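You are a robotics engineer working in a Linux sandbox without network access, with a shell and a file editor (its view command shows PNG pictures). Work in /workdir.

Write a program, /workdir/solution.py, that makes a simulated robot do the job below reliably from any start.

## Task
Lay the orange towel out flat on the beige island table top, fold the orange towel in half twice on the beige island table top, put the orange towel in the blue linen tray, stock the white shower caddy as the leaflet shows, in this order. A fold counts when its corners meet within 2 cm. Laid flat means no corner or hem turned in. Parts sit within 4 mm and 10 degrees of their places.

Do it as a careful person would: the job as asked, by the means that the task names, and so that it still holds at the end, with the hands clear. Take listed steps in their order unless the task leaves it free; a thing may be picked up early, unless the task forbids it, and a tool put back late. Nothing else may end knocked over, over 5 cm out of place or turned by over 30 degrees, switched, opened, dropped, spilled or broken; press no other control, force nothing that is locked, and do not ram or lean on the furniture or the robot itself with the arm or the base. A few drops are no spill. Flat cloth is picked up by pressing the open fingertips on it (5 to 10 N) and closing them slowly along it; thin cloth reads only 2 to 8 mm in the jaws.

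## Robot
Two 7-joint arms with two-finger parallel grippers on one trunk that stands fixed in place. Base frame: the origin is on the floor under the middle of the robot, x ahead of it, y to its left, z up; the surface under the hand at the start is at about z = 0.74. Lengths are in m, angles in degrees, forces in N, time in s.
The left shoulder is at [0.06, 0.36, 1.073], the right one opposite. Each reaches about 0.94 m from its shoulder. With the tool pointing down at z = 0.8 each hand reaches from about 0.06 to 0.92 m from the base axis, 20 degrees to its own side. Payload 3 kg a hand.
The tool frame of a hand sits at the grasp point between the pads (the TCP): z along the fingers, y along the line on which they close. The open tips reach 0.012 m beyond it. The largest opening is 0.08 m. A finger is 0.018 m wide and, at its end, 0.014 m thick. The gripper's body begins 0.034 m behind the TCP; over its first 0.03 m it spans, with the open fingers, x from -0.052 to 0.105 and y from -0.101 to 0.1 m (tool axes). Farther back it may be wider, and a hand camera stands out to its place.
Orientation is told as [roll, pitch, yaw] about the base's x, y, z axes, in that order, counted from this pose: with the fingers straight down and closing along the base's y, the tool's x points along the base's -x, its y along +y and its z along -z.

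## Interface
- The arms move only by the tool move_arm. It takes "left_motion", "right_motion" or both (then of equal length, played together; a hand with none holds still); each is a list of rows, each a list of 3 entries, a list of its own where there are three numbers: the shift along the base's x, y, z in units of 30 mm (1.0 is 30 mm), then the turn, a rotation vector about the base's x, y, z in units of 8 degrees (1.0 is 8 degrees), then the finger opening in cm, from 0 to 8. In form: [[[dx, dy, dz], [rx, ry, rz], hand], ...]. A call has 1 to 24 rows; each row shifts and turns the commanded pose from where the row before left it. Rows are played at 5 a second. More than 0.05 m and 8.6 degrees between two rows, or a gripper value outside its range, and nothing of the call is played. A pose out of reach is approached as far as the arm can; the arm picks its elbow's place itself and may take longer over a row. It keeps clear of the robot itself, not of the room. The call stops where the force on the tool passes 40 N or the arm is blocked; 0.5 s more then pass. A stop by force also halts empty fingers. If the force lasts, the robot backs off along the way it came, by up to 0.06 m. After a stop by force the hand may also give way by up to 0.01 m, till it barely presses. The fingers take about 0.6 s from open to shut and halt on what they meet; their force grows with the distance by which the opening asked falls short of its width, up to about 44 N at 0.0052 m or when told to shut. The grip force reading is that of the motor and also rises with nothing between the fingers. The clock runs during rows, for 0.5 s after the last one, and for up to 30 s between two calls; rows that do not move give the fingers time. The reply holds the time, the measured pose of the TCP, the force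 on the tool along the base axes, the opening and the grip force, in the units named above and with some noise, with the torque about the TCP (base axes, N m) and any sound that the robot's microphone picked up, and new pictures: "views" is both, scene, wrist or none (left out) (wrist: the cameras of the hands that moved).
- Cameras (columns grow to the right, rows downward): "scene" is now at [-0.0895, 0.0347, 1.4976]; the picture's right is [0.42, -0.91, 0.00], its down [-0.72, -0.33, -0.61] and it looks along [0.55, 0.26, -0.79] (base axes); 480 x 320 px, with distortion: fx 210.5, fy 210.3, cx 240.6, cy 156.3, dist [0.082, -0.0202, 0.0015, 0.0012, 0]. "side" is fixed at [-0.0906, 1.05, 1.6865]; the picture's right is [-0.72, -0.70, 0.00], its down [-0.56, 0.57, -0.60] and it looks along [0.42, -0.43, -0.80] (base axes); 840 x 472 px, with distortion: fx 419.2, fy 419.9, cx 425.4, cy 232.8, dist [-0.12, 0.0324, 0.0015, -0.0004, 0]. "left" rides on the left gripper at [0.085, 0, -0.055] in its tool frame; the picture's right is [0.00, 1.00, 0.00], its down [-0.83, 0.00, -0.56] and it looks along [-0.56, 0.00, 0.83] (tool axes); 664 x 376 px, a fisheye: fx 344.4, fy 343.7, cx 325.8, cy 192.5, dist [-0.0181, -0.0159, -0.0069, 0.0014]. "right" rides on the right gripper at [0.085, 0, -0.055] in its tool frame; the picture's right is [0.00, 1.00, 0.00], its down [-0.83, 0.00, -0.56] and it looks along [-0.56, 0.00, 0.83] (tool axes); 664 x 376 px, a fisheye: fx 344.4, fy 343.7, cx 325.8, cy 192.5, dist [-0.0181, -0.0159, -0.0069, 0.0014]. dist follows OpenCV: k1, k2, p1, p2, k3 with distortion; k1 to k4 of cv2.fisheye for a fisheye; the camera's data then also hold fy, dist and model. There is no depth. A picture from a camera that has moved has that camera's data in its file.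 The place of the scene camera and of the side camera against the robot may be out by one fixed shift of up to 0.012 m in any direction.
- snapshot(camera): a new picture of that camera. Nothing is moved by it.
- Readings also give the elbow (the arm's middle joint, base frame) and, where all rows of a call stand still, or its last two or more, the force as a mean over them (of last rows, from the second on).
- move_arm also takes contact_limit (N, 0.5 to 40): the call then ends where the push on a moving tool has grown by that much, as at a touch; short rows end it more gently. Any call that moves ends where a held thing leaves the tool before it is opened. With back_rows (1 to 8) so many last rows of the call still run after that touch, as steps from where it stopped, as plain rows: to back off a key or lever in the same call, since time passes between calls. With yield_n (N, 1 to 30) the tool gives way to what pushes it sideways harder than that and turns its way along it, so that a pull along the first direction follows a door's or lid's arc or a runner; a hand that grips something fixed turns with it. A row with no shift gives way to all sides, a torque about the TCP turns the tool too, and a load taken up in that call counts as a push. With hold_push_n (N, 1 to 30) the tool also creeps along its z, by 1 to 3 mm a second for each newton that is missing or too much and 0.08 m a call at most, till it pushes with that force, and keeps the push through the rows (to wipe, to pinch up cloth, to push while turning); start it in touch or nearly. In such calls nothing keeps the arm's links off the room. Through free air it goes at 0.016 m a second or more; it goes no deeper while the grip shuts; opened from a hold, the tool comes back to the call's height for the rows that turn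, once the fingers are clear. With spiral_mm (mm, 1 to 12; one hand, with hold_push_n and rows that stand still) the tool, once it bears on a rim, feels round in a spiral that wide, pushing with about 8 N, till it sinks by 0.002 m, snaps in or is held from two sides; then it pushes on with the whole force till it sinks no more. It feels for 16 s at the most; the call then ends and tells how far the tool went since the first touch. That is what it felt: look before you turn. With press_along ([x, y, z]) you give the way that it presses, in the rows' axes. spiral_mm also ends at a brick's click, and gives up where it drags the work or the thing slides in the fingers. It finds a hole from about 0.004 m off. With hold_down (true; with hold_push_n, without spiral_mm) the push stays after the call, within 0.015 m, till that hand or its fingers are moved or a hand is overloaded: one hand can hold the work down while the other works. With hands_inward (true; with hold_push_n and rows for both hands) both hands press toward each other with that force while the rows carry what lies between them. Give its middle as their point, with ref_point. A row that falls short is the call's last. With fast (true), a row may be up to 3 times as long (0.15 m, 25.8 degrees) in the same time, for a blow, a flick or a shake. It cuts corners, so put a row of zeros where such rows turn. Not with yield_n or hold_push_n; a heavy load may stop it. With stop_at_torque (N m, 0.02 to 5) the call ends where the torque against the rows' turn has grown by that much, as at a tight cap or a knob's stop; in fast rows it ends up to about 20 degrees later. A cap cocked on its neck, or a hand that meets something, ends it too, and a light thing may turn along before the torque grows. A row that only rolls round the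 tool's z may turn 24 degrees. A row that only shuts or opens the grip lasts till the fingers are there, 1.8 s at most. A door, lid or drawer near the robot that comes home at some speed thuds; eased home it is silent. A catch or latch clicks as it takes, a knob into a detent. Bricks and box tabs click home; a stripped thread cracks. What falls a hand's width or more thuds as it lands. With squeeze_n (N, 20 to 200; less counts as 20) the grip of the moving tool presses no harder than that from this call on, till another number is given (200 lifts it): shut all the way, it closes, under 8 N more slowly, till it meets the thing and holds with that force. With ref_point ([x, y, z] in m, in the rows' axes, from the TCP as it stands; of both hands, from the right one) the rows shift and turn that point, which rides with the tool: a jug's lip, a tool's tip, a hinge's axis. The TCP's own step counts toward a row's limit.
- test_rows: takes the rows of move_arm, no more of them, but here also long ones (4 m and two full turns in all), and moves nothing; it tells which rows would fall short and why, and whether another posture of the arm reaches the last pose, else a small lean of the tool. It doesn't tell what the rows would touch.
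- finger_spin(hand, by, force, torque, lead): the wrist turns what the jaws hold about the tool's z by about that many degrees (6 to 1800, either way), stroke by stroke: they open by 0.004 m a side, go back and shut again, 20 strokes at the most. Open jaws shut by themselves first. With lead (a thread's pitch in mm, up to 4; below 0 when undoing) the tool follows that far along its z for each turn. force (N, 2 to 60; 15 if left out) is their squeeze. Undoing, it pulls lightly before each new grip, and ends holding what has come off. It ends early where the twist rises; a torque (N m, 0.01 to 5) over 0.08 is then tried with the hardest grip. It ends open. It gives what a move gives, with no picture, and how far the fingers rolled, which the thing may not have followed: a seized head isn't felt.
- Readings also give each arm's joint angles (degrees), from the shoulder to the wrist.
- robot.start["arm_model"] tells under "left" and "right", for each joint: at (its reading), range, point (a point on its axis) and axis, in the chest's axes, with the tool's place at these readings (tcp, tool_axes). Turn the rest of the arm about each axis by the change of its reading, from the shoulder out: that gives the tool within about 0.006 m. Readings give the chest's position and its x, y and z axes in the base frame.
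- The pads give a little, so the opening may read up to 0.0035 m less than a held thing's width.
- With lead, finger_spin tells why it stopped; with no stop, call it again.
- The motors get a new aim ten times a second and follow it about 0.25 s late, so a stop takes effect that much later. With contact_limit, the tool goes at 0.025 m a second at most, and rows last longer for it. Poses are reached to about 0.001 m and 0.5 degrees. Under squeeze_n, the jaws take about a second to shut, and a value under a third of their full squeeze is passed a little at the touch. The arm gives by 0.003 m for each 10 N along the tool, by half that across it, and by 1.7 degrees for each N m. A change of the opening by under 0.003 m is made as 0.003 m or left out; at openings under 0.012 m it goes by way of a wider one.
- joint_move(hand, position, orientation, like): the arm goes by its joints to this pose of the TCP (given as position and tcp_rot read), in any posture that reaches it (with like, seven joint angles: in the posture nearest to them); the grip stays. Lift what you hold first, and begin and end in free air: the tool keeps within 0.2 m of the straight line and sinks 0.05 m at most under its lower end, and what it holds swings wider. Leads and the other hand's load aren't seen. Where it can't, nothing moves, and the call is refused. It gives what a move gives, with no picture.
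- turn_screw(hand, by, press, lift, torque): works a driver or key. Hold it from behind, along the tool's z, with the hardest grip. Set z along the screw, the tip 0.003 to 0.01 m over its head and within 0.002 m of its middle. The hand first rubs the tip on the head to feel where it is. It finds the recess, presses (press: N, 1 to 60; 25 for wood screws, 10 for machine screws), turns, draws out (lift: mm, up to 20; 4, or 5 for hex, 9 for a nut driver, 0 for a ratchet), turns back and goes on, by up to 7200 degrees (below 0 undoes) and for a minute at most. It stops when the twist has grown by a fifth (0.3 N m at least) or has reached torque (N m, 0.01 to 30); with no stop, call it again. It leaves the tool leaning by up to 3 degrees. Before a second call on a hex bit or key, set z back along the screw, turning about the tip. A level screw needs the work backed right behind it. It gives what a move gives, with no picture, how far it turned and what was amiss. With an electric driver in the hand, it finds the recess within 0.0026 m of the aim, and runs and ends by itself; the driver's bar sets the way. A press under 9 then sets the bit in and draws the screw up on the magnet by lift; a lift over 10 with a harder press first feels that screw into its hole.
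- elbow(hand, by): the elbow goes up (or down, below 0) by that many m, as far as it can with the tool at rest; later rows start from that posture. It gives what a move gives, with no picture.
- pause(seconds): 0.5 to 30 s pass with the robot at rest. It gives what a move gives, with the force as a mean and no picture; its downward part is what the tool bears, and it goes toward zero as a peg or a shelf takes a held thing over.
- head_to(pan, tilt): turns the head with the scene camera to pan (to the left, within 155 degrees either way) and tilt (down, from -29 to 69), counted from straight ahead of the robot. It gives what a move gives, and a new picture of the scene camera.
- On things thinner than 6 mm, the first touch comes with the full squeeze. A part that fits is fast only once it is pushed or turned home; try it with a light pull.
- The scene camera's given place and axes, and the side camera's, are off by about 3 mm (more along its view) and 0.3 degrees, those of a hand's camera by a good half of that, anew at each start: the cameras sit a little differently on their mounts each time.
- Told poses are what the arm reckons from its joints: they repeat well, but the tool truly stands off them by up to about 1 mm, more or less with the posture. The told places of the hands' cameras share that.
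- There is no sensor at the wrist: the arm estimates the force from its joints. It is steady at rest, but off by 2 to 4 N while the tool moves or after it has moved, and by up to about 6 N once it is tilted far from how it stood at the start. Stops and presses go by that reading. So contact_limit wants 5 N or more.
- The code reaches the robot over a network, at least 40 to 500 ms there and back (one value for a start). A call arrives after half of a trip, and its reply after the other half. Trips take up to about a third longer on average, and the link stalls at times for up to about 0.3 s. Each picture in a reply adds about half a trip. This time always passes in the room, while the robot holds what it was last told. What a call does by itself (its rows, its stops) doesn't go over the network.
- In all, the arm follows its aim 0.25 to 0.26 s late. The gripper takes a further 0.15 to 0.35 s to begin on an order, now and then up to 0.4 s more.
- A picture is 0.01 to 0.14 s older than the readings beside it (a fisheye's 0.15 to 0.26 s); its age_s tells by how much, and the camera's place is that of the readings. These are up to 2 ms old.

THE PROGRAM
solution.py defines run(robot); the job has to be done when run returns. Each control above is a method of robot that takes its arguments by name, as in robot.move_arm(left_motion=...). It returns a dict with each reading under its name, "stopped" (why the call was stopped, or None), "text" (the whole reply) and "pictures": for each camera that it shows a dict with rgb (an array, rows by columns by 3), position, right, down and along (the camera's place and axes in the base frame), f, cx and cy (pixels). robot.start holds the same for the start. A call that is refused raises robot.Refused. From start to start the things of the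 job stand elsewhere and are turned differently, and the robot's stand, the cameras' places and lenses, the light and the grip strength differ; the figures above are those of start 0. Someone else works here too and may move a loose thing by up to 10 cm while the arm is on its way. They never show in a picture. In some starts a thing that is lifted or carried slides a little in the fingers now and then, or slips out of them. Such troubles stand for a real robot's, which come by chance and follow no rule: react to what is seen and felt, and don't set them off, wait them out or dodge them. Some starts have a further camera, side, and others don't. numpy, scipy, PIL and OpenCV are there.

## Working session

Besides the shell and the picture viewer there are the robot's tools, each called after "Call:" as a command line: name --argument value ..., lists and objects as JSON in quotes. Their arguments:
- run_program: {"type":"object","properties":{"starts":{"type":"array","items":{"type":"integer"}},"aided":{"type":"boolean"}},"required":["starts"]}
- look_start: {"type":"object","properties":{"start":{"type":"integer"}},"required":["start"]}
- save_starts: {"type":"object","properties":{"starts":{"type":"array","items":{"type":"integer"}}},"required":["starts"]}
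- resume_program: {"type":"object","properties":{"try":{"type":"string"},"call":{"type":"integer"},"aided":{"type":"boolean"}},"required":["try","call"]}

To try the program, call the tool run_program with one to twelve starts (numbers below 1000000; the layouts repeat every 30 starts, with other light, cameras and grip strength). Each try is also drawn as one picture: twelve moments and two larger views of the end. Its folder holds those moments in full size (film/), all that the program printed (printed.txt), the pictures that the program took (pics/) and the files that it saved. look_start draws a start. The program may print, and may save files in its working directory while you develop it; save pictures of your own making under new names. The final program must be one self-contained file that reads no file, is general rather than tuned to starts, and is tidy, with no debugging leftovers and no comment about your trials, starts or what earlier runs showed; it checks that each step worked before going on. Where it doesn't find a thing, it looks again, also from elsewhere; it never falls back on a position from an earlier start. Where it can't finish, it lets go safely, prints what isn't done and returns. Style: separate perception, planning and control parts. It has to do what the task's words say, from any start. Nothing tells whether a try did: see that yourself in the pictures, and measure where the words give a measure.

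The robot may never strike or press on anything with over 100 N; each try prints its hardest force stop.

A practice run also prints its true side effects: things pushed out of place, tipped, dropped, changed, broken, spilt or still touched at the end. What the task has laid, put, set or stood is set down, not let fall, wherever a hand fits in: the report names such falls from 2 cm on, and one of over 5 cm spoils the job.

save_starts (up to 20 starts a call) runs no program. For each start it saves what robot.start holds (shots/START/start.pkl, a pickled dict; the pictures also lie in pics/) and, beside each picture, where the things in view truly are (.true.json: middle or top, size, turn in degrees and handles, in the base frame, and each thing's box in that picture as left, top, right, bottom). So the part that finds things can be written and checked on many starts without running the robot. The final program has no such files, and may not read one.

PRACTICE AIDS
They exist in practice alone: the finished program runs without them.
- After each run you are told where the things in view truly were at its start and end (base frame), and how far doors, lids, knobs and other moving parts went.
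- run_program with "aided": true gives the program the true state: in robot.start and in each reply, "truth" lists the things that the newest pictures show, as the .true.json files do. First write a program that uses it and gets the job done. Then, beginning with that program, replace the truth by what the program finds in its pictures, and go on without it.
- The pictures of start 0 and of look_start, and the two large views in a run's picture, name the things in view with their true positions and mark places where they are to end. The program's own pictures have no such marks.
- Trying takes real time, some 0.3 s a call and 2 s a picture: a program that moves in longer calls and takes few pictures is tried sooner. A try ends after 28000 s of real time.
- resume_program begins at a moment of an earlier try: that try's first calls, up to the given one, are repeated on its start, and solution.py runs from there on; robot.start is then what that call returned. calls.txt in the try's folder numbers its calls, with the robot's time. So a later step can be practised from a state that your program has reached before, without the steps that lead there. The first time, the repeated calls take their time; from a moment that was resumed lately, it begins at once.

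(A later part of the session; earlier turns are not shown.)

View /workdir/tmp/a.png

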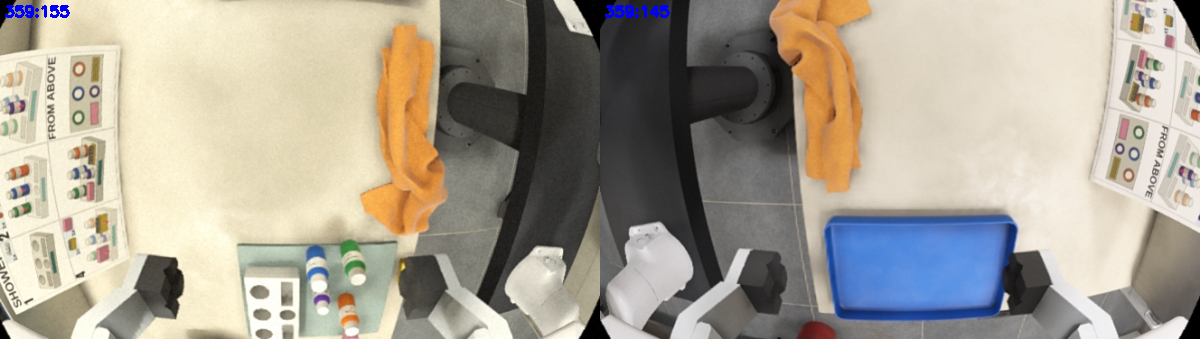

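```bash
cd /workdir; cat src/f_caddy.py
```

```text
class CaddyWork:
    """Stocking the caddy, and before that clearing the towel's lane of its items."""

    # Where the camera looks to survey the table: how far ahead, how far aside, and at which yaw.
    SURVEY = ((0.2, 0.1, -90), (0.13, 0.45, -125), (0.17, 0.33, -65), (0.13, 0.27, -10), (0.13, 0.52, 5), (0.17, 0.45, 65))

    def __init__(self, arms, table):
        self.arms, self.table = arms, table
        self.stock, self.way_back, self.surveys, self.is_calibrated = None, None, 0, False

    def clear_lane(self):
        """Move the items that lie in the towel's way to the far side of the board."""
        self.work_off(lambda: self.stock.in_lane(), lambda item: self.stock.steps_out_of_lane(item), 10)

    def do(self):
        """Seat the items in the leaflet's order."""
        self.work_off(lambda: [item for item in ITEMS if item not in self.stock.seated],
                      lambda item: self.stock.steps_to_seat(item), 30)

    def work_off(self, waiting, steps_for, most):
        """Handle the waiting items till a fresh survey shows none; after a trouble, look at everything anew."""
        known, failure = False, "the table could not be surveyed"
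        for _ in range(most):
            try:
                if not known or not waiting():
                    self.let_go()
                    self.survey()
                    known = True
                    if not waiting():
                        return
                item = waiting()[0]
                failure = f"the {item.name} is not where it should be"
                if item not in self.stock.loose:
                    raise Trouble(f"the {item.name} is not to be seen")
                self.transfer(steps_for(item))
            except Trouble as trouble:
                print(f"Looking at the items anew: {trouble}")
                known = False
        raise Trouble(failure)

    # ---- Looking -------------------------------------------------------------------------------------

    def look(self):
        self.arms.wait(LEFT, 1)
        return self.arms.look(LEFT)

    def survey(self):
        """Find the caddy, its board, the free table and the items, each time from other sides."""
        arms, spot, seated = self.arms, self.table.spot, self.stock.seated if self.stock else []
        arms.travel({RIGHT: self.table.rest(RIGHT)}, grip=OPEN, within=0.1)
        swing, self.surveys = (0, 15, -15)[self.surveys % 3], self.surveys + 1
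        poses = [viewpoint(LEFT, spot(ahead, aside, BOARD_Z + 0.02), yaw + swing, 0.31, 30) for ahead, aside, yaw in self.SURVEY]
        if arms.is_wound(LEFT):
            arms.unwind(LEFT, poses[0])
        views = [arms.look_from(LEFT, pose, grip=OPEN) for pose in poses]
        low, high = spot(-0.03, -0.15, 0), spot(0.5, 0.8, 0)
        caddy = self.locate_caddy(views, spot_caddy(views, low, high), seated)
        self.stock = stock = Stock(self.table, caddy, find_board(views, caddy), find_heap(views, low, high),
                                   free_spots(views, low, high))
        for item in ITEMS:
            self.note_pocket(item, pose_in_pocket(item, caddy, views, stock.things()), 0.004)
        sought = [item for item in ITEMS if item not in stock.poses()]
        stock.loose |= find_items(sought, views, low, high, caddy, stock.board, stock.things())

    def locate_caddy(self, views, caddy, seated):
        """The caddy's exact pose.  The first time, close views of it also tell how the camera sits on its mount."""
        arms = self.arms
        yaws = (70,) if self.is_calibrated else (70, 0, -60)
        views += [arms.look_from(LEFT, viewpoint(LEFT, caddy[0], yaw, 0.19, 20), height=0.89) for yaw in yaws]
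        hiding = [solid for item in seated for solid in item.solids(seat(item, caddy))]
        fit = fit_caddy(caddy, views, hiding, arms.mounts[LEFT], calibrate=not self.is_calibrated)
        if fit is None:
            raise Trouble("the caddy's pockets do not show")
        caddy, arms.mounts[LEFT] = fit
        self.is_calibrated = True
        return caddy

    def check_scene(self, view, item, load=()):
        """Make sure that the other things near the hand still stand where they stood; the hand's load may hide them."""
        for other, pose in self.stock.loose.items():
            near = norm((pose[0] - self.arms.place(LEFT))[:2]) < 0.2
            if other is not item and near and has_left(other, pose, view, [*self.stock.things(other), *load]):
                raise Trouble(f"the {other.name} is no longer where it was")

    def check_caddy(self, view, hiding):
        stock = self.stock
        fit = fit_caddy(stock.caddy, [view], hiding, self.arms.mounts[LEFT])
        if fit:
            stock.caddy = fit[0]
        elif rims_in_sight(view, stock.caddy, hiding) > 45:
            raise Trouble("the caddy is no longer where it was")

    def note_pocket(self, item, pose, within):
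        """Count an item that is seen in its pocket as seated if it sits home, else as loose."""
        if is_home(item, pose, self.stock.caddy, within):
            self.stock.seated.append(item)
        elif pose is not None:
            self.stock.loose[item] = pose

    # ---- Handling ------------------------------------------------------------------------------------

    def go_over(self, pose, points, but=None, **options):
        """Go to a pose by the lowest clear way; the points are those of the hand and its load."""
        if self.arms.is_wound(LEFT) and norm((self.arms.place(LEFT) - pose[0])[:2]) > 0.06:
            self.arms.unwind(LEFT, eased(LEFT, self.table.spot(0.2, 0.35, 1.02), 0), 1.02)
        path = [self.arms.pose(LEFT)]
        for goal in filter(None, (detour(path[0], pose), pose)):
            path += self.stock.way_over(path[-1], goal, points, but)
        self.arms.follow(LEFT, *path[1:], pose, within=0.01, **options)

    def is_above(self, pose):
        place, rotation = self.arms.pose(LEFT)
        return norm((place - pose[0])[:2]) < 0.006 and norm(turn_between(rotation, pose[1])) < 5

    def in_reach(self, transfers):
        """The first of the transfers that the arm would get through."""
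        for transfer in transfers[:5]:
            stops = [raised(pose, height) for pose in (transfer.pick, transfer.drop) for height in (0.08, 0, 0.08)]
            if self.arms.reaches(LEFT, stops):
                return transfer
        return None

    def transfer(self, steps):
        """Carry out the first of the planned steps that is in reach."""
        if self.arms.is_wound(LEFT):
            self.arms.unwind(LEFT, eased(LEFT, self.table.spot(0.2, 0.35, 0.97), 0))
        for transfers in steps:
            transfer = self.in_reach(transfers)
            if transfer:
                transfer = self.approach(transfer, [each.grasp for each in transfers[:40]])
                self.pick(transfer)
                return self.set_down(transfer)
        raise Trouble("the hand has no room to take the item")

    def approach(self, transfer, shortlist):
        """Measure the item from the side and from above the grasp; returns the transfer for where it truly is."""
        arms, stock, item = self.arms, self.stock, transfer.item
        yaw = lean_and_yaw(LEFT, transfer.pick)[1]
        self.go_over(stock.lookout(item, stock.loose[item], yaw + np.array((-90, -60, 60, 90))), hand_points(OPEN), grip=OPEN)
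        views = [self.look()]
        for _ in range(3):
            top = carried(item.skin, stock.loose[item])[:, 2].max()
            self.go_over(raised(transfer.pick, top + 0.04 - transfer.pick[0][2]), hand_points(OPEN), grip=transfer.opening)
            views.append(self.look())
            self.check_scene(views[-1], item)
            pose = refine_item(item, stock.loose[item], views, stock.things(item))
            if pose is None:
                raise Trouble(f"the {item.name} is not where it was")
            stock.loose[item] = pose
            same = stock.transfers(item, transfer.goals, transfer.cost + 3, [transfer.grasp], transfer.pick[1])
            transfer = same[0] if same else self.in_reach(stock.transfers(item, transfer.goals, among=shortlist))
            if transfer is None:
                break
            if self.is_above(transfer.pick) and arms.grips[LEFT] == transfer.opening:
                return transfer
        raise Trouble(f"the hand has no room to take the {item.name}")

    def pick(self, transfer):
        arms, item, pose = self.arms, transfer.item, transfer.pick
        self.way_back = pose
        arms.follow(LEFT, (at_height(pose[0], arms.place(LEFT)[2] - 0.008), pose[1]))
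        if arms.follow(LEFT, pose, step=0.005, contact_limit=7) and arms.place(LEFT)[2] > pose[0][2] + 0.002:
            raise Trouble(f"the hand touched something on its way to the {item.name}")
        arms.fingers([LEFT], [SHUT] * 2)
        if abs(arms.opening(LEFT) + 0.001 - transfer.grasp.width) > 0.004:
            arms.fingers([LEFT], [transfer.opening] * 2)
            raise Trouble(f"the fingers did not close on the {item.name}")

    def set_down(self, transfer):
        """Carry the item over its goal, see how it sits in the fingers, lower it and let go."""
        arms, stock, (_, item, grasp, _, _, pose, goals) = self.arms, self.stock, transfer
        to_seat = caddy_solid(stock.caddy).distance(at_height(goals[0].pose[0], CADDY_TOP_Z)) < 0.01
        del stock.loose[item]
        for _ in range(6):
            load = carried(item.skin, inverse(grasp.pose))
            hover = raised(pose, (CADDY_TOP_Z if to_seat else TABLE_Z) + 0.02 - carried(load, pose)[:, 2].min())
            self.go_over(hover, np.vstack([hand_points(grasp.width), load]), step=0.035)
            view = self.look()
            held = held_pose(item, compose(arms.pose(LEFT), inverse(grasp.pose)), arms.pose(LEFT), view)
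            if held is None:
                raise Trouble(f"the {item.name} has shifted in the fingers")
            grasp = grasp._replace(pose=compose(inverse(held), arms.pose(LEFT)))
            if to_seat:
                self.check_caddy(view, stock.things()[1:] + item.solids(held))
                goals = stock.seats(item)
            self.check_scene(view, item, item.solids(held))
            pose = best_pose(item, grasp, goals, DROP_PLAY, stock.obstacles(), present=arms.pose(LEFT)[1])[1]
            if pose is None:
                raise Trouble(f"the {item.name} sits too badly in the fingers")
            if self.is_above(pose) and (self.insert if to_seat else self.stand)(item, grasp, pose):
                return
        raise Trouble(f"the {item.name} could not be set down in its place")

    def stand(self, item, grasp, pose):
        arms = self.arms
        arms.follow(LEFT, raised(pose, 0.008), raised(pose, 0.005), raised(pose, 0.002), pose, raised(pose, -0.001),
                    step=0.005, contact_limit=7)
        place, rotation = compose(arms.pose(LEFT), inverse(grasp.pose))
        self.stock.loose[item] = resting(item, place, levelled(item, rotation), TABLE_Z)
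        self.release(grasp.width + PICK_PLAY)
        return True

    def insert(self, item, grasp, pose):
        """Lower the item into its pocket, feeling round for it if it lands on the rim; returns whether it went in."""
        arms, stock = self.arms, self.stock
        depth = CADDY_TOP_Z - carried(item.skin, compose(pose, inverse(grasp.pose)))[:, 2].min()
        if item.round:
            poses = [raised(pose, depth + height) for height in (0.008, 0.004, 0.002, 0, -0.002, -0.004)] + [pose]
        else:
            poses = way_in(item, grasp, pose)
        arms.follow(LEFT, poses[0])
        arms.follow(LEFT, poses[1], step=0.004, contact_limit=7)
        early = np.clip(arms.place(LEFT)[2] - poses[1][0][2], 0, 0.005)
        arms.follow(LEFT, *(raised(each, early) for each in poses[2:-1]), poses[-1], step=0.004, contact_limit=7)
        if arms.place(LEFT)[2] > pose[0][2] + depth - 0.008:
            arms.fingers([LEFT], [SHUT] * 3, hold_push_n=5, spiral_mm=4, press_along=[0, 0, -1])
        if arms.place(LEFT)[2] > pose[0][2] + depth - 0.008 or norm(turn_between(arms.pose(LEFT)[1], pose[1])) > 5:
            arms.follow(LEFT, raised(arms.pose(LEFT), depth + 0.01), step=0.02)
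            return False
        self.release(grasp.width + DROP_PLAY)
        self.note_pocket(item, pose_in_pocket(item, stock.caddy, [self.look()], stock.things()) or seat(item, stock.caddy), 0.009)
        return True

    def release(self, opening):
        self.arms.fingers([LEFT], [opening] * 2)
        self.arms.follow(LEFT, raised(self.arms.pose(LEFT), 0.06), step=0.02)

    def let_go(self):
        """Set down on the bare table whatever the hand holds, the way up that it rested before."""
        arms = self.arms
        if not arms.holds(LEFT):
            return arms.follow(LEFT, raised(arms.pose(LEFT), max(0.0, 0.92 - arms.place(LEFT)[2])), within=0.1)
        place, (picked, rotation) = at_height(self.stock.free_spot(None), TABLE_Z + 0.015), self.way_back
        pose = min(((place, turn(angle * Z) @ rotation) for angle in range(0, 360, 30)), key=effort)
        arms.unwind(LEFT, raised(pose, 0.27), 1.02)
        arms.follow(LEFT, raised(pose, picked[2] + 0.03 - place[2]))
        arms.follow(LEFT, pose, step=0.004, contact_limit=6)
        return self.release(min(OPEN, arms.opening(LEFT) + 0.02))
```

```bash
cd /workdir; cat src/c_stock.py; for d in runs/04[1-4]* runs/062*; do echo $d $(grep -c "^! " $d/log.txt) $(grep -E "^Not done|^END|^RuntimeError" $d/log.txt | cut -c1-60 | tr '\n' '|') $(ls $d | grep -c _c_); done | column -c 200
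```

```text
# ---- Handling the items, which is the left hand's work -------------------------------------------------

Grasp = namedtuple("Grasp", "pose width cost")  # the pose is the tool's, in the item's frame
Goal = namedtuple("Goal", "pose cost")  # the pose is the item's
Transfer = namedtuple("Transfer", "cost item grasp opening pick drop goals")
TIGHTEST, ROOMY = 0.0025, 0.012
MOST_LEAN, LEAST_BEND = 66.0, -22.0
PICK_PLAY, DROP_PLAY = 0.012, 0.006
DEAD_END = 35.0


def surface(corners, spacing):
    """Points on the faces of a part that is given by its eight corners."""
    counts = [int(np.ceil(norm(np.diff(corners, axis=axis)).max() / spacing)) + 1 for axis in range(3)]
    shares = lattice(*(np.linspace(0, 1, count) for count in counts)).reshape(-1, 3)
    shares = shares[(shares % 1 == 0).any(1)]
    return np.column_stack([ndimage.map_coordinates(corners[..., axis], shares.T, order=1) for axis in range(3)])


FINGER_POINTS = np.vstack([surface(part, 0.005) for part in FINGER])
BODY_POINTS = np.vstack([WRIST, *(surface(part, 0.009) for part in HAND)])
PAD_POINTS = lattice(np.linspace(-0.008, 0.008, 7), [0.0], np.linspace(-0.006, 0.011, 7)).reshape(-1, 3)


def hand_points(opening):
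    return np.vstack([BODY_POINTS, *((FINGER_POINTS + Y * opening / 2) * (1, side, 1) for side in (-1, 1))])


def room(points, solids):
    """The least distance, up to ROOMY, that the points keep from the solids on their way straight down."""
    least, low, high = ROOMY, points.min(0), points.max(0)
    for solid in solids:
        extent = np.abs(solid.rotation) @ solid.half
        x0, y0, _ = solid.centre - extent - least
        x1, y1, z1 = solid.centre + extent + least
        if least < TIGHTEST or low[0] > x1 or high[0] < x0 or low[1] > y1 or high[1] < y0 or low[2] > z1:
            continue
        near = points[points[:, 2] < z1]
        near = near[(near[:, 0] > x0) & (near[:, 0] < x1) & (near[:, 1] > y0) & (near[:, 1] < y1)]
        for level in solid.centre[2] + extent[2] * np.array((0.0,) if solid.rotation[2, 2] > 0.999 else (0.0, 0.7)):
            near[:, 2] = np.maximum(near[:, 2], level)
            least = solid.distance(near).min(initial=least)
    return least


def effort(pose):
    """What a pose of the left hand costs; infinite where the hand leans too much or cannot get there."""
    lean = np.degrees(np.arccos(np.clip(-pose[1][2, 2], -1, 1)))
    if lean > MOST_LEAN or abs(pose[1][2, 1]) > 0.33 or strain(LEFT, pose):
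        return np.inf
    wound, bend = twist(LEFT, pose), wrist_bend(LEFT, pose)
    if wound > MOST_TWIST - lean / 3 or bend < LEAST_BEND:
        return np.inf
    cramp = max(0.0, 10 - bend) / 15 + max(0.0, 0.30 - span(LEFT, pose)) / 0.03
    return (lean / 35) ** 2 + (wound / 100) ** 2 + cramp ** 2 + 8 * abs(pose[1][2, 1])


@functools.cache
def grasps(item):
    """The ways of holding an item, but for its symmetries; they cost more the less of the pads bears on it."""
    top = item.height / 2
    if item.round:
        ways = [(item.parts[0], 0, pitch, Z * (top - depth)) for pitch in range(-30, 31, 15) for depth in (0.001, 0.003)]
        ways += [(item.parts[1], 0, side * pitch, X * side * 0.004 + Z * (top - depth))
                 for side in (-1, 1) for pitch in (38, 45, 52, 60, 90, 105, 120) for depth in (0.027, 0.031, 0.036, 0.042)]
    else:
        top -= item.bristles
        depths = (-0.003, -0.001, 0.002, 0.006, 0.012, 0.02)
        ways = [(item.parts[-1], 0, pitch, X * shift + Z * (top - depth))
                for pitch in range(-90, 91, 15) for shift in np.arange(-3, 4) * 0.008 for depth in depths]
        ways += [(item.parts[-1], 90, side * pitch, Y * side * shift + Z * (top - depth)) for side in (-1, 1)
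                 for pitch in (0, 30, 45, 52, 58, 64, 90, 110) for shift in (0, 0.004, 0.008, 0.01) for depth in depths[1:]]
    found = []
    for part, yaw, pitch, place in ways:
        pose, width = (place, tool(yaw, pitch)), 2 * part.half[0 if yaw else 1]
        bearing = np.mean(part.distance(carried(PAD_POINTS, pose)) < 0)
        if bearing > 0.4 and clearance(carried(hand_points(width + 0.003), pose), item.parts).min() > 0.001:
            found.append(Grasp(pose, width, 12 * (1 - bearing) ** 2 + (norm(place[:2]) / 0.02) ** 2))
    return sorted(found, key=lambda grasp: grasp.cost)


def best_pose(item, grasp, goals, play, solids, bound=np.inf, present=None):
    """The cheapest pose of the hand that has the item at one of the goals, with its cost; (inf, None) if none is."""
    options = []
    for goal, symmetry in itertools.product(goals, item.symmetries):
        pose = compose((goal.pose[0], goal.pose[1] @ symmetry), grasp.pose)
        if goal.cost < bound:
            change = 0 if present is None else np.sqrt(abs(3 - np.sum(present * pose[1])))
            options.append((goal.cost + effort(pose) + change, pose))
    best, points = (np.inf, None), hand_points(grasp.width + play)
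    for cost, pose in sorted(options, key=lambda option: option[0]):
        if cost >= min(bound, best[0]):
            break
        gap = room(carried(points, pose), solids)
        cost += ((ROOMY - gap) / 0.004) ** 2
        if gap >= TIGHTEST and cost < best[0]:
            best = cost, pose
    return best


def detour(start, end):
    """An upright pose, well out from the shoulder, by way of which the wrist leans over without flipping."""
    (lean0, yaw0), (lean1, yaw1) = lean_and_yaw(LEFT, start), lean_and_yaw(LEFT, end)
    place = at_height(SHOULDERS[LEFT] + toward(heading((start[0] + end[0]) / 2 - SHOULDERS[LEFT])) * 0.52, 0.97)
    return eased(LEFT, place, (yaw0 + yaw1) / 2) if norm(lean1 - lean0) > 55 else None


def way_in(item, grasp, pose):
    """Poses that dip a block's far front corner into its pocket, slide it to the walls and right the block."""
    middle, axes = compose(pose, inverse(grasp.pose))
    far, front = axes[:, 0] * np.copysign(1, -grasp.pose[0][0]), axes[:, 1] * np.copysign(1, -axes[0, 1])
    corner = middle + (far * item.size[0] + front * item.size[1] - Z * item.height) / 2
    poses = []
    for inset, height, tilt in ((3.2, 8, 1), (3.2, -3, 1), (-1.5, -3.5, 1), (-1.2, -4, 0.5), (-0.8, -6, 0)):
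        rotation = turn(np.cross(Z, 7 * far + 11 * front) * tilt)
        place = at_height(corner - (far + front) * inset / 1000, CADDY_TOP_Z + height / 1000)
        poses.append((place + rotation @ (pose[0] - corner), rotation @ pose[1]))
    return [*poses, (at_height(poses[-1][0], pose[0][2]), pose[1])]


class Stock:
    """What is known of the caddy, its board, the items, the towel and the free table round them."""

    def __init__(self, table, caddy, board, heap, spots):
        self.table, self.caddy, self.board, self.heap, self.spots = table, caddy, board, heap, spots
        self.loose, self.seated = {}, []

    def poses(self):
        return self.loose | {item: seat(item, self.caddy) for item in self.seated}

    def things(self, but=None):
        return [caddy_solid(self.caddy)] + [solid for item, pose in self.poses().items() if item is not but
                                            for solid in item.solids(pose)]

    def obstacles(self, but=None):
        """The things, the table, the board, the towel, the tray, and the room behind the caddy where the leaflet stands."""
        table, tray, things = self.table, self.table.tray, self.things()
        heap = [post for post in self.heap if clearance(post.centre, things) > 0.045]
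        return [Solid(table.spot(1, 0, TABLE_Z - 0.1), (1, 2, 0.1)), self.board, *self.things(but), *heap,
                Solid(at_height(tray.middle, TABLE_Z), (*TRAY_SIZE / 2, 0.04), tray.rotation),
                Solid((self.caddy[0][0] + 0.7, table.lane, TABLE_Z), (0.5, 2, 0.22))]

    def seats(self, item):
        """The item in its pocket, or so little above its seat that the pocket guides it there."""
        return [Goal(raised(seat(item, self.caddy), height), height / 0.003) for height in np.arange(0, 0.015, 0.002)]

    def free_spot(self, item, beyond=-np.inf):
        """The roomiest place on the bare table, to the left of a line, that is in easy reach."""
        places, radii = self.spots
        radii = np.minimum(radii, clearance(places, [self.board, *self.things(item)]))
        usable = np.nonzero((radii > 0.05) & (places[:, 1] > max(beyond, self.table.lane - 0.05)))[0]
        scores = [min(radii[index], 0.13) - 0.4 * abs(span(LEFT, (places[index], tool())) - 0.42) for index in usable]
        if not scores:
            raise Trouble("there is no free place on the table")
        return places[usable[np.argmax(scores)]]

    def places(self, item, upright, beyond=-np.inf):
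        """The item on the bare table, upright or as it rests now; a block may be let go tilted a little."""
        rotation, spot = np.eye(3) if upright else levelled(item, self.loose[item][1]), self.free_spot(item, beyond)
        yaws = [0] if item.round and upright else range(0, 180 if upright else 360, 30)
        tilts = (0, -6, 6, -12, 12) if upright and not item.round else (0,)
        return [Goal(resting(item, spot, turn(yaw * Z) @ turn(tilt * X) @ rotation, TABLE_Z), abs(tilt) / 4)
                for yaw, tilt in itertools.product(yaws, tilts)]

    def stopovers(self, item, upright, beyond=-np.inf, dead_ends=True):
        """Places on the table, each dearer by what it costs to go on from it: upright if the item lies, else to its pocket."""
        goals, around = self.places(item, upright, beyond), self.obstacles(item)
        standing = is_upright(goals[0].pose)
        onward = self.seats(item) if standing else self.places(item, True, beyond)

        @functools.cache
        def drop_cost(index):
            return best_pose(item, grasps(item)[index], onward, DROP_PLAY, around)[0]

        def onward_cost(pose):
            least = DEAD_END
            for index, grasp in enumerate(grasps(item)):
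                if grasp.cost + (drop_cost(index) if standing else 0) < least:
                    cost = grasp.cost + best_pose(item, grasp, [Goal(pose, 0.0)], PICK_PLAY, around, least - grasp.cost)[0]
                    least = min(least, cost + drop_cost(index)) if cost < least else least
            return least

        costs = np.array([goal.cost + onward_cost(resting(item, goal.pose[0], levelled(item, goal.pose[1]), TABLE_Z))
                          for goal in goals])
        return [Goal(goal.pose, cost - costs.min()) for goal, cost in zip(goals, costs) if dead_ends or cost < DEAD_END]

    def transfers(self, item, goals, bound=np.inf, among=None, present=None):
        """The cheapest ways of taking the item to one of the goals, the best first; if need be, with the fingers barely open."""
        around, start, found = self.obstacles(item), [Goal(self.loose[item], 0.0)], []
        for play in (PICK_PLAY, DROP_PLAY):
            for grasp in among or grasps(item):
                pick_cost, pick = best_pose(item, grasp, start, play, around, bound - grasp.cost, present)
                if pick is not None:
                    drop_cost, drop = best_pose(item, grasp, goals, DROP_PLAY, around, bound - grasp.cost - pick_cost, pick[1])
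                    if drop is not None:
                        found.append(Transfer(grasp.cost + pick_cost + drop_cost, item, grasp, grasp.width + play, pick, drop, goals))
                        bound = min(bound, found[-1].cost + 2)
            if found:
                break
        return sorted(found, key=lambda transfer: transfer.cost)

    def steps_to_seat(self, item):
        """Lists of transfers that help the item to its pocket: upright, straight there, into the open, or a neighbour away.

        Before that, any item behind the caddy comes into the open, since the seated ones would wall it in.
        """
        for other, pose in self.loose.items():
            ahead, aside, _ = pose[0] - self.caddy[0]
            if other is not item and ahead > 0.07 and abs(aside) < 0.2:
                yield self.transfers(other, self.stopovers(other, upright=False))
        if not is_upright(self.loose[item], 40):
            yield self.transfers(item, self.stopovers(item, upright=True))
        yield self.transfers(item, self.seats(item))
        yield self.transfers(item, self.stopovers(item, upright=False, dead_ends=False))
        yield from self.steps_to_clear(item)

    def steps_out_of_lane(self, item):
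        beyond = self.table.lane + 0.3
        yield self.transfers(item, self.places(item, True, beyond), 15)
        yield self.transfers(item, self.stopovers(item, False, beyond))
        yield from self.steps_to_clear(item, beyond)

    def steps_to_clear(self, item, beyond=-np.inf):
        ends = np.array([self.loose[item][0], seat(item, self.caddy)[0]])
        distances = {other: norm(pose[0] - ends).min() for other, pose in self.loose.items() if other is not item}
        for other in sorted(distances, key=distances.get):
            if distances[other] < 0.16 and norm(self.free_spot(other, beyond) - self.loose[other][0]) > 0.06:
                yield self.transfers(other, self.places(other, False, beyond))

    def in_lane(self):
        return [item for item, pose in self.loose.items() if carried(item.skin, pose)[:, 1].min() < self.table.lane + 0.225]

    def way_over(self, start, end, points, but=None):
        """Poses above the start and the end, at the least height at which the points pass everything."""
        solids, lowest = self.obstacles(but), max(start[0][2], end[0][2])
        for z in np.arange(lowest, lowest + 0.25, 0.01):
            ends = [(at_height(pose[0], z), pose[1]) for pose in (start, end)]
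            path = rows_between(LEFT, *ends, rows_needed(LEFT, *ends, 0.015, 8))
            if all(room(carried(points, raised(pose, -0.01)), solids) >= ROOMY for pose in path):
                break
        return ends

    def lookout(self, item, pose, yaws, slant=35):
        """The pose from which the camera sees most of the item from close by."""
        def score(option):
            sights = carried(item.spots, pose), carried(CAMERA_PLACE, option)
            return in_sight(*sights, self.things(item)).mean() - 0.1 * min(effort(option), 99)

        options = (viewpoint(LEFT, pose[0], yaw, 0.19, slant) for yaw in yaws)
        return max((raised(option, max(0.0, 0.89 - option[0][2])) for option in options), key=score)

bash: column: command not found
```

```bash
cd /workdir; for d in runs/029* runs/03[0-4]* runs/04[1-4]* runs/062* runs/072* runs/074*; do n=$(ls $d | grep -c _c_); if [ $n -gt 0 ]; then echo -n "${d##runs/} i$(grep -c '^< insert True' $d/log.txt) a$(grep -c '^Looking at the items' $d/log.txt) $(grep -E '^END' $d/log.txt | cut -d' ' -f2) $(grep -cE '^Not done|^RuntimeError' $d/log.txt); " | sed 's/_start/_/'; fi; done; echo; ls runs/074_start273 | grep -v snap; cat runs/074_start273/printed.txt | head
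```

```text
041_104 i0 a3 121.2 1; 041_108 i0 a3 321.1 1; 041_111 i0 a0 270.9 0; 041_112 i0 a3 94.7 1; 041_116 i0 a3 339.2 1; 041_117 i0 a2 330.2 1; 041_90 i0 a3 362.2 1; 041_91 i0 a3 239.1 1; 041_93 i0 a3 307.4 1; 041_96 i0 a0 234.9 0; 041_97 i0 a2 334.6 1; 041_98 i0 a1 331.7 0; 042_112 i6 a1 349.7 0; 042_121 i3 a4 372.3 1; 042_123 i0 a4 185.7 1; 042_125 i6 a2 431.1 0; 042_126 i6 a0 242.2 0; 042_127 i6 a0 248.7 0; 042_128 i6 a1 385.4 0; 042_132 i6 a0 283.1 0; 042_134 i6 a1 333.4 0; 042_138 i6 a4 357.6 1; 042_145 i6 a0 316.2 0; 042_146 i6 a2 331.6 0; 043_123 i5 a6 473.0 1; 043_150 i7 a1 397.3 0; 043_152 i6 a1 382.5 0; 043_161 i6 a0 379.0 0; 043_163 i3 a5 518.2 1; 043_167 i0 a6 88.0 1; 043_169 i3 a4 1042.1 0; 043_173 i7 a1 493.5 0; 043_174 i6 a0 403.3 0; 043_177 i6 a0 298.0 0; 043_178 i6 a0 324.8 0; 043_179 i6 a6 485.0 1; 044_180 i6 a0 582.3 0; 044_184 i6 a0 499.7 0; 044_189 i0 a0 509.3 1; 044_190 i0 a0 518.3 1; 044_193 i6 a1 687.3 0; 044_195 i0 a0 509.5 1; 044_197 i6 a1 838.9 0; 044_199 i6 a2 824.8 1; 044_200 i6 a0 596.8 0; 044_201 i6 a0 643.6 0; 044_203 i0 a0 585.8 1; 044_209 i0 a0 517.6 1; 072_241 i4 a5 875.5 1; 072_242 i6 a3 798.7 1; 072_244 i6 a0 571.9 0; 072_247 i0 a1 671.8 1; 072_248 i6 a1 822.6 0; 072_250 i6 a0 561.1 0; 072_253 i0 a0 655.7 1; 072_257 i0 a2 228.2 1; 072_261 i0 a0 563.7 1; 072_263 i0 a0 620.8 1; 072_266 i6 a0 748.1 0; 072_268 i0 a0 635.2 1; 074_270 i0 a0 686.8 1; 074_273 i6 a0 634.9 0; 074_275 i6 a0 807.7 0; 074_276 i0 a0 688.2 1; 074_279 i6 a0 544.9 0; 074_281 i0 a0 744.7 1; 074_282 i0 a0 679.6 1; 074_284 i0 a0 745.4 1; 074_285 i0 a0 687.2 1; 074_286 i0 a0 684.9 1; 074_288 i0 a0 680.0 1; 074_289 i6 a1 682.8 0; 
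calls.txt
film
film.png
log.txt
pics
printed.txt
solution.py
```

```bash
cd /workdir; sed -n 1,330p src/b_see.py
```

```text
# ======================================================================================================
# Perception
# ======================================================================================================

# Colours as directions and least strengths in the plane (log red/green, log blue/green), counted from
# the table's own beige, so that neither brightness nor colour cast matters.
COLOURS = {"pink": (3, 78, 0.155), "purple": (56, 92, 0.31), "blue": (108, 152, 0.40), "green": (192, 228, 0.40),
           "yellow": (256, 287, 0.33), "orange": (289, 340, 0.30)}
BEIGE = np.array([0.07, -0.17])


def commonest(pairs, guess, reach):
    """The commonest of the pairs of values that lie within reach of a guess."""
    counts, *edges = np.histogram2d(*pairs.T, 50, np.column_stack([guess - reach, guess + reach]))
    cell = np.unravel_index(ndimage.gaussian_filter(counts, 1.5).argmax(), counts.shape)
    return np.array([edge[index:index + 2].mean() for edge, index in zip(edges, cell)])


class View:
    """A picture of a hand camera, with its geometry and its colours."""

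    def __init__(self, picture, opening, mount=np.zeros(6), tone=None):
        self.rgb = np.asarray(picture["rgb"])
        u, _, vt = np.linalg.svd(np.array([picture["right"], picture["down"], picture["along"]], float))
        self.told = np.array(picture["position"], float), u @ vt
        self.focal = np.array([picture["f"], picture["fy"]])
        self.middle = np.array([picture["cx"], picture["cy"]])
        self.distortion = np.array(picture["dist"], float)
        self.remount(mount)
        self.usable, self.masks = self._usable(opening), {}
        self._measure_colours(tone)

    def remount(self, mount):
        """Correct the camera's told pose by a shift and a turn in its own axes."""
        place, axes = self.told
        self.place, self.axes = place + mount[:3] @ axes, turn(mount[3:]).T @ axes

    def _stretch(self, angle):
        square = np.minimum(angle, 1.35) ** 2
        return 1 + square * np.polyval(self.distortion[::-1], square)

    def _pixels(self, local):
        off_axis = np.hypot(local[..., 0], local[..., 1]) + 1e-12
        angle = np.arctan2(off_axis, local[..., 2])
        return local[..., :2] * (angle * self._stretch(angle) / off_axis)[..., None] * self.focal + self.middle

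    def project(self, points):
        return self._pixels((points - self.place) @ self.axes.T)

    def rays(self, pixels):
        flat = (pixels - self.middle) / self.focal
        radius = norm(flat) + 1e-12
        angle = radius
        for _ in range(8):
            angle = radius / self._stretch(angle)
        return np.concatenate([flat * (np.sin(angle) / radius)[..., None], np.cos(angle)[..., None]], -1) @ self.axes

    def on_level(self, pixels, z):
        rays = self.rays(pixels)
        return self.place + rays * ((z - self.place[2]) / np.minimum(rays[..., 2], -1e-3))[..., None]

    def sample(self, image, points):
        """Values of a one-channel image where the points appear; 0 outside the picture."""
        pixels = self.project(points)
        return ndimage.map_coordinates(image, [pixels[..., 1], pixels[..., 0]], np.float32, order=1)

    def shows(self, points, solids=()):
        """Which points lie in the picture with neither the fingers nor one of the solids before them."""
        return (self.sample(self.usable, points) > 0.99) & in_sight(points, self.place, solids)

    def _usable(self, opening):
        """The part of the picture that is not taken by the lens's rim or the hand's own fingers."""
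        height, width = self.rgb.shape[:2]
        columns, rows = np.meshgrid(np.arange(width), np.arange(height))
        usable = (norm((np.dstack([columns, rows]) - self.middle) / self.focal) < 1.0).astype(np.uint8)
        for side, section in itertools.product((-1, 1), FINGER):
            points = section.reshape(-1, 3) * (1, side, 1) + Y * side * opening / 2
            hull = cv2.convexHull(np.round(self._pixels((points - CAMERA_PLACE) @ CAMERA_AXES.T)).astype(np.int32))
            cv2.fillConvexPoly(usable, hull, 0)
        return cv2.erode(usable, np.ones((11, 11), np.uint8), borderType=cv2.BORDER_CONSTANT, borderValue=0)

    def _measure_colours(self, tone):
        """Count the colours from the table's; where little of it shows, from the tone that it had before."""
        smooth = cv2.GaussianBlur(self.rgb.astype(np.float32), (0, 0), 0.8) + 3
        self.grey = self.rgb.astype(np.float32).mean(2)
        chroma, bright = np.log(smooth[..., ::2] / smooth[..., 1:2]), (smooth[..., 1] > 100) & (self.usable > 0)
        self.tone = tone or (commonest(chroma[bright], BEIGE, 0.25), 180.0)
        table = (norm(chroma - self.tone[0]) < 0.05) & bright
        if table.sum() > 20000:
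            self.tone = np.median(chroma[table], 0), np.median(smooth[..., 1][table])
        self.chroma, self.light = chroma - self.tone[0], smooth[..., 1] / self.tone[1]
        self.strength = norm(self.chroma) * (smooth.max(2) > 35)
        self.hue = np.degrees(np.arctan2(self.chroma[..., 1], self.chroma[..., 0])) % 360

    def mask(self, colour):
        if colour not in self.masks:
            self.masks[colour] = self._mask(colour)
        return self.masks[colour]

    def _mask(self, colour):
        low, high, least = COLOURS[colour]
        mask = ((self.hue > low) & (self.hue < high) & (self.strength > least)).astype(np.uint8) & self.usable
        if colour == "pink":
            mask &= (self.hue < 50) | (cv2.dilate(self.mask("purple"), np.ones((15, 15), np.uint8)) == 0)
        return mask if colour == "purple" else cv2.morphologyEx(mask, cv2.MORPH_OPEN, np.ones((3, 3), np.uint8))

    def bare_table(self):
        return ((self.strength < 0.11) & (self.chroma[..., 1] < 0.06) & (self.light > 0.5)).astype(np.uint8) & self.usable

    def bare_board(self):
        return ((np.abs(self.hue - 152) < 22) & (np.abs(self.strength - 0.17) < 0.07) & (self.light > 0.4)) * self.usable


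class Plan:
    """A level grid over the table, for laying pictures out as if seen from straight above."""

    def __init__(self, low, high, step, z):
        self.low, self.step = np.array(low[:2], float), step
        self.points = lattice(np.arange(low[0], high[0], step), np.arange(low[1], high[1], step), [z])[:, :, 0]

    def share(self, views, image_of):
        """For each cell: the share of the views seeing it that mark it, and the number that see it."""
        seen = sum(view.sample(view.usable, self.points) for view in views)
        marked = sum(view.sample(image_of(view), self.points) for view in views)
        return marked / np.maximum(seen, 0.5), seen

    def place(self, cells):
        """Places of (column, row) pairs, the way OpenCV gives them."""
        return self.low + np.asarray(cells, float)[..., ::-1] * self.step

    def lookup(self, image, points):
        cells = (np.asarray(points)[..., :2] - self.low) / self.step
        return ndimage.map_coordinates(image.astype(np.float32), [cells[..., 0], cells[..., 1]], order=1)


# ---- The towel, the tray and the table's edge --------------------------------------------------------

# A corner's place, the heading of its bisector, and how little it looks like a true corner of the cloth.
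Corner = namedtuple("Corner", "tip inward flaw")


def largest_patch(view, colour):
    """The pixels round the largest patch of a colour."""
    mask = view.mask(colour)
    if mask.sum() > 500:
        mask = mask & (view.strength > 0.45 * np.percentile(view.strength[mask > 0], 60))
    pixels = max(cv2.findContours(mask, cv2.RETR_EXTERNAL, cv2.CHAIN_APPROX_NONE)[0], key=cv2.contourArea, default=None)
    if pixels is None or cv2.contourArea(pixels) < 1200:
        raise Trouble(f"no large {colour} thing is in view")
    return pixels[:, 0]


class Outline:
    """The rim of the largest patch of a colour, laid on a level, as points 1 mm apart that run to the left."""

    def __init__(self, view, colour, z):
        self.view, pixels = view, largest_patch(view, colour)
        points = view.on_level(ndimage.gaussian_filter1d(pixels.astype(float), 1.2, axis=0, mode="wrap"), z).clip(-2, 2)
        hidden = cv2.dilate(1 - view.usable, np.ones((7, 7), np.uint8))[pixels[:, 1], pixels[:, 0]]
        run = np.append(0, np.cumsum(norm(np.diff(points, axis=0))))
        marks = np.arange(0, run[-1], 0.001)
        self.points = np.column_stack([np.interp(marks, run, column) for column in points.T])
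        self.hidden = np.interp(marks, run, hidden) > 0
        self.area = np.cross(self.points, np.roll(self.points, -1, 0))[:, 2].sum() / 2
        if self.area < 0:
            self.points, self.hidden, self.area = self.points[::-1], self.hidden[::-1], -self.area
        self.middle = (self.points.min(0) + self.points.max(0)) / 2

    def _opening(self, near, far):
        """At each point: the angle between the rim's chords from near to far mm on either side, and its bisector."""
        ahead, behind = (unit(np.roll(self.points, side * far, 0) - np.roll(self.points, side * near, 0)) for side in (-1, 1))
        return np.degrees(np.arctan2(np.cross(ahead, behind)[:, 2], (ahead * behind).sum(1))) % 360, ahead + behind

    def corners(self):
        """The pointed places, those first that look most like a true corner of the cloth."""
        angles, inward = self._opening(0, 30)
        flaws = np.abs(self._opening(16, 36)[0] - 89) + np.abs(self._opening(4, 16)[0] - 96)
        pointed = (angles == ndimage.minimum_filter1d(angles, 60, mode="wrap")) & (angles < 150)
        pointed &= ~ndimage.maximum_filter1d(self.hidden, 30, mode="wrap")
        return [Corner(self.points[index], heading(inward[index]), flaws[index])
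                for index in sorted(np.nonzero(pointed)[0], key=flaws.__getitem__)]

    def heart(self):
        """The point that lies deepest inside."""
        rim = self.points[::10, :2].astype(np.float32)
        places = lattice(*np.linspace(self.points.min(0), self.points.max(0), 15).T)[:, :, 0].reshape(-1, 3)
        return max(places, key=lambda place: cv2.pointPolygonTest(rim, tuple(place[:2]), True) - 0.1 * norm(place - self.middle))


class Rectangle:
    """The rectangle whose sides follow an outline; its x is the axis nearest to the base's x."""

    def __init__(self, outline):
        angle = wrap(cv2.minAreaRect(outline.points[:, :2].astype(np.float32))[2], 90)
        for _ in range(3):
            self.rotation = turn(angle * Z)
            local = (outline.points @ self.rotation)[:, :2]
            low, high = local.min(0), local.max(0)
            self.extent = high - low
            shares = (local - (low + high) / 2) / self.extent
            sides, slopes = [], []
            for axis, sign in itertools.product((0, 1), (-1, 1)):
                side = local[(sign * shares[:, axis] > 0.2) & (np.abs(shares[:, 1 - axis]) < 0.38)]
                if len(side) < 20:
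                    raise Trouble("the outline is no rectangle")
                sides.append(np.median(side[:, axis]))
                slopes.append(np.polyfit(side[:, 1 - axis], side[:, axis], 1)[0] * (1 if axis else -1))
            angle += np.degrees(np.average(slopes, weights=np.repeat(self.extent[::-1] ** 2, 2)))
        self.yaw, sides = heading(self.rotation[:, 0]), np.reshape(sides, (2, 2))
        self.size = sides[:, 1] - sides[:, 0]
        self.middle = self.rotation @ at_height(sides.mean(1), outline.middle[2])
        self.corners = self.middle + np.array([at_height(self.size / 2 * signs, 0) for signs in
                                               ((-1, -1), (1, -1), (1, 1), (-1, 1))]) @ self.rotation.T
        self.corner_gaps = norm(self.corners[:, None] - outline.points).min(1)
        self.bulge = np.abs(Solid(self.middle, (*self.size / 2, 1), self.rotation).distance(outline.points)).max()
        self.whole = not outline.hidden.any()


def overhang(view, stack):
    """How far the inner layers stand out from under the top one, by the step in shade at the stack's near right corner."""
    step = 0.0005
    grid = lattice(np.arange(-0.015, 0.036, step), np.arange(0.014, 0.034, 0.002), [0.004])[:, :, 0]
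    points = carried(grid, (stack.corners[0], stack.rotation))
    rim = (view.sample(view.mask("orange"), points).mean(1) > 0.5).argmax()
    shade = np.log(view.sample(view.grey, points).mean(1) + 10)
    changes = np.abs(ndimage.gaussian_filter1d(shade, 2, order=1))[rim + 12:]
    return (changes.argmax() + 12) * step if changes.max(initial=0) > 0.005 else 0.0


def hanging_length(view, held):
    """How far the towel hangs down from the point where it is held, seen from its side."""
    try:
        rays = view.rays(largest_patch(view, "orange").astype(float))
    except Trouble:
        return 0.25
    heights = view.place[2] + rays[:, 2] * abs(held[1] - view.place[1]) / np.maximum(np.abs(rays[:, 1]), 0.05)
    return float(np.clip(held[2] - heights.min(), 0.25, np.hypot(TOWEL_LENGTH, TOWEL_WIDTH) - 0.025))


def front_edge(view, tray):
    """The x at which the table begins, from the step from the dark floor to the beige top before the tray."""
    front = tray.corners[:, 0].min()
    plan = Plan((front - 0.16, tray.middle[1] - 0.05), (front - 0.008, tray.middle[1] + 0.3), 0.001, TABLE_Z)
    seen = view.sample(view.usable, plan.points) > 0.99
    rises = np.diff(view.sample(view.light, plan.points), axis=0) * (seen[1:] & seen[:-1])
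    rises = ndimage.gaussian_filter1d(np.median(rises, 1), 1.5)
    if rises.max() < 0.02:
        raise Trouble("the table's front edge is not in view")
    return plan.points[rises.argmax(), 0, 0]


# ---- The items for the caddy -------------------------------------------------------------------------

def colour_patches(view, colour, distance=None):
    """The labels of the patches of a colour small enough to be (part of) an item, and the mask of the larger ones."""
    _, labels, stats, centres = cv2.connectedComponentsWithStats(view.mask(colour))
    distance = distance or norm(view.on_level(centres, BOARD_Z + 0.03) - view.place)
    index = np.arange(len(stats), dtype=np.int32)
    large = (stats[:, 2:4].max(1) / view.focal[0] * distance > 0.16) & (index > 0)
    return (index * (~large & (stats[:, 4] >= 12))).take(labels), large.astype(np.uint8).take(labels)


class Silhouette:
    """An item's coloured part in one view, as planes through the camera that touch it all round.

    It is made of the patches that lie mostly within a margin of where the given points appear.
    """

    def __init__(self, view, item, points, margin):
        self.view, self.normals = view, np.empty((0, 3))
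        distance = norm(points.mean(0) - view.place)
        labels, self.merged = colour_patches(view, item.colour, distance)
        self.mask = (labels > 0).astype(np.uint8)
        rows, columns = np.nonzero(self.mask)
        rays, index = view.rays(np.stack([columns, rows], -1).astype(float)), labels[rows, columns]
        close = (rays @ unit(points - view.place).T).max(1) > np.cos(margin / distance)
        rays = rays[(np.bincount(index, close) > 0.6 * np.bincount(index))[index]]
        if len(rays) < 40:
            return
        ahead = unit(rays.mean(0))
        across = unit(np.cross(ahead, view.axes[1]))
        angles = np.radians(np.arange(0, 360, 10.0))[:, None]
        outward = np.cos(angles) * across + np.sin(angles) * np.cross(ahead, across)
        slopes = (rays / (rays @ ahead)[:, None] @ outward.T).max(0) + 0.2 / view.focal[0]
        self.normals = unit(outward - slopes[:, None] * ahead)


def fit_pose(item, pose, silhouettes, freedoms, others, spreads=(0.003, 0.0)):
    """Move a pose till the item's hull touches the planes of the silhouettes.

    Each row of freedoms is a shift and a turn by one standard deviation.  Returns the pose and the
    misfit, from 0 (all planes are touched) to 1.
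    """
    amounts, moved, misfit = np.zeros(len(freedoms)), pose, 1.0
    for spread in spreads:
        hull = carried(item.hull, moved)
        hiding = [*others, *(part.placed(moved) for part in item.trim)]
        planes = []
        for silhouette in silhouettes:
            view = silhouette.view
            normals = silhouette.normals[view.shows(hull, hiding)[(hull @ silhouette.normals.T).argmax(0)]]
            noise = np.full(len(normals), 0.0002 + 0.8 * norm(moved[0] - view.place) / view.focal[0])
            planes.append(np.column_stack([normals, normals @ view.place, noise]))
        planes = np.vstack(planes)
        if len(planes) < 8:
            return moved, 1.0
        normals, offsets, noise = planes[:, :3], planes[:, 3], planes[:, 4]
        for _ in range(6):
            arms = item.hull @ moved[1].T
            arms = arms[(arms @ normals.T).argmax(0)]
            gaps = ((arms + moved[0]) * normals).sum(1) - offsets
            slopes = np.hstack([normals, np.radians(np.cross(arms, normals))]) @ freedoms.T
            weights = 1 / (spread ** 2 + noise ** 2 + gaps ** 2)
            amounts -= np.linalg.solve(slopes.T * weights @ slopes + np.eye(len(amounts)),
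                                       slopes.T @ (weights * gaps) + amounts)
            motion = amounts @ freedoms
            moved = pose[0] + motion[:3], turn(motion[3:]) @ pose[1]
        misfit = np.mean(gaps ** 2 / (gaps ** 2 + 4 * noise ** 2))
    return moved, misfit


def paint_misfit(item, pose, silhouettes, others):
    """Share of the item's visible surface that lacks the colour, or has it where the label should be.

    A few spots alone count for less.
    """
    spots, normals = carried(item.spots, pose), item.spot_normals @ pose[1].T
    hiding = [*others, *(part.placed(pose) for part in item.trim)]
    wrong = []
    for silhouette in silhouettes:
```

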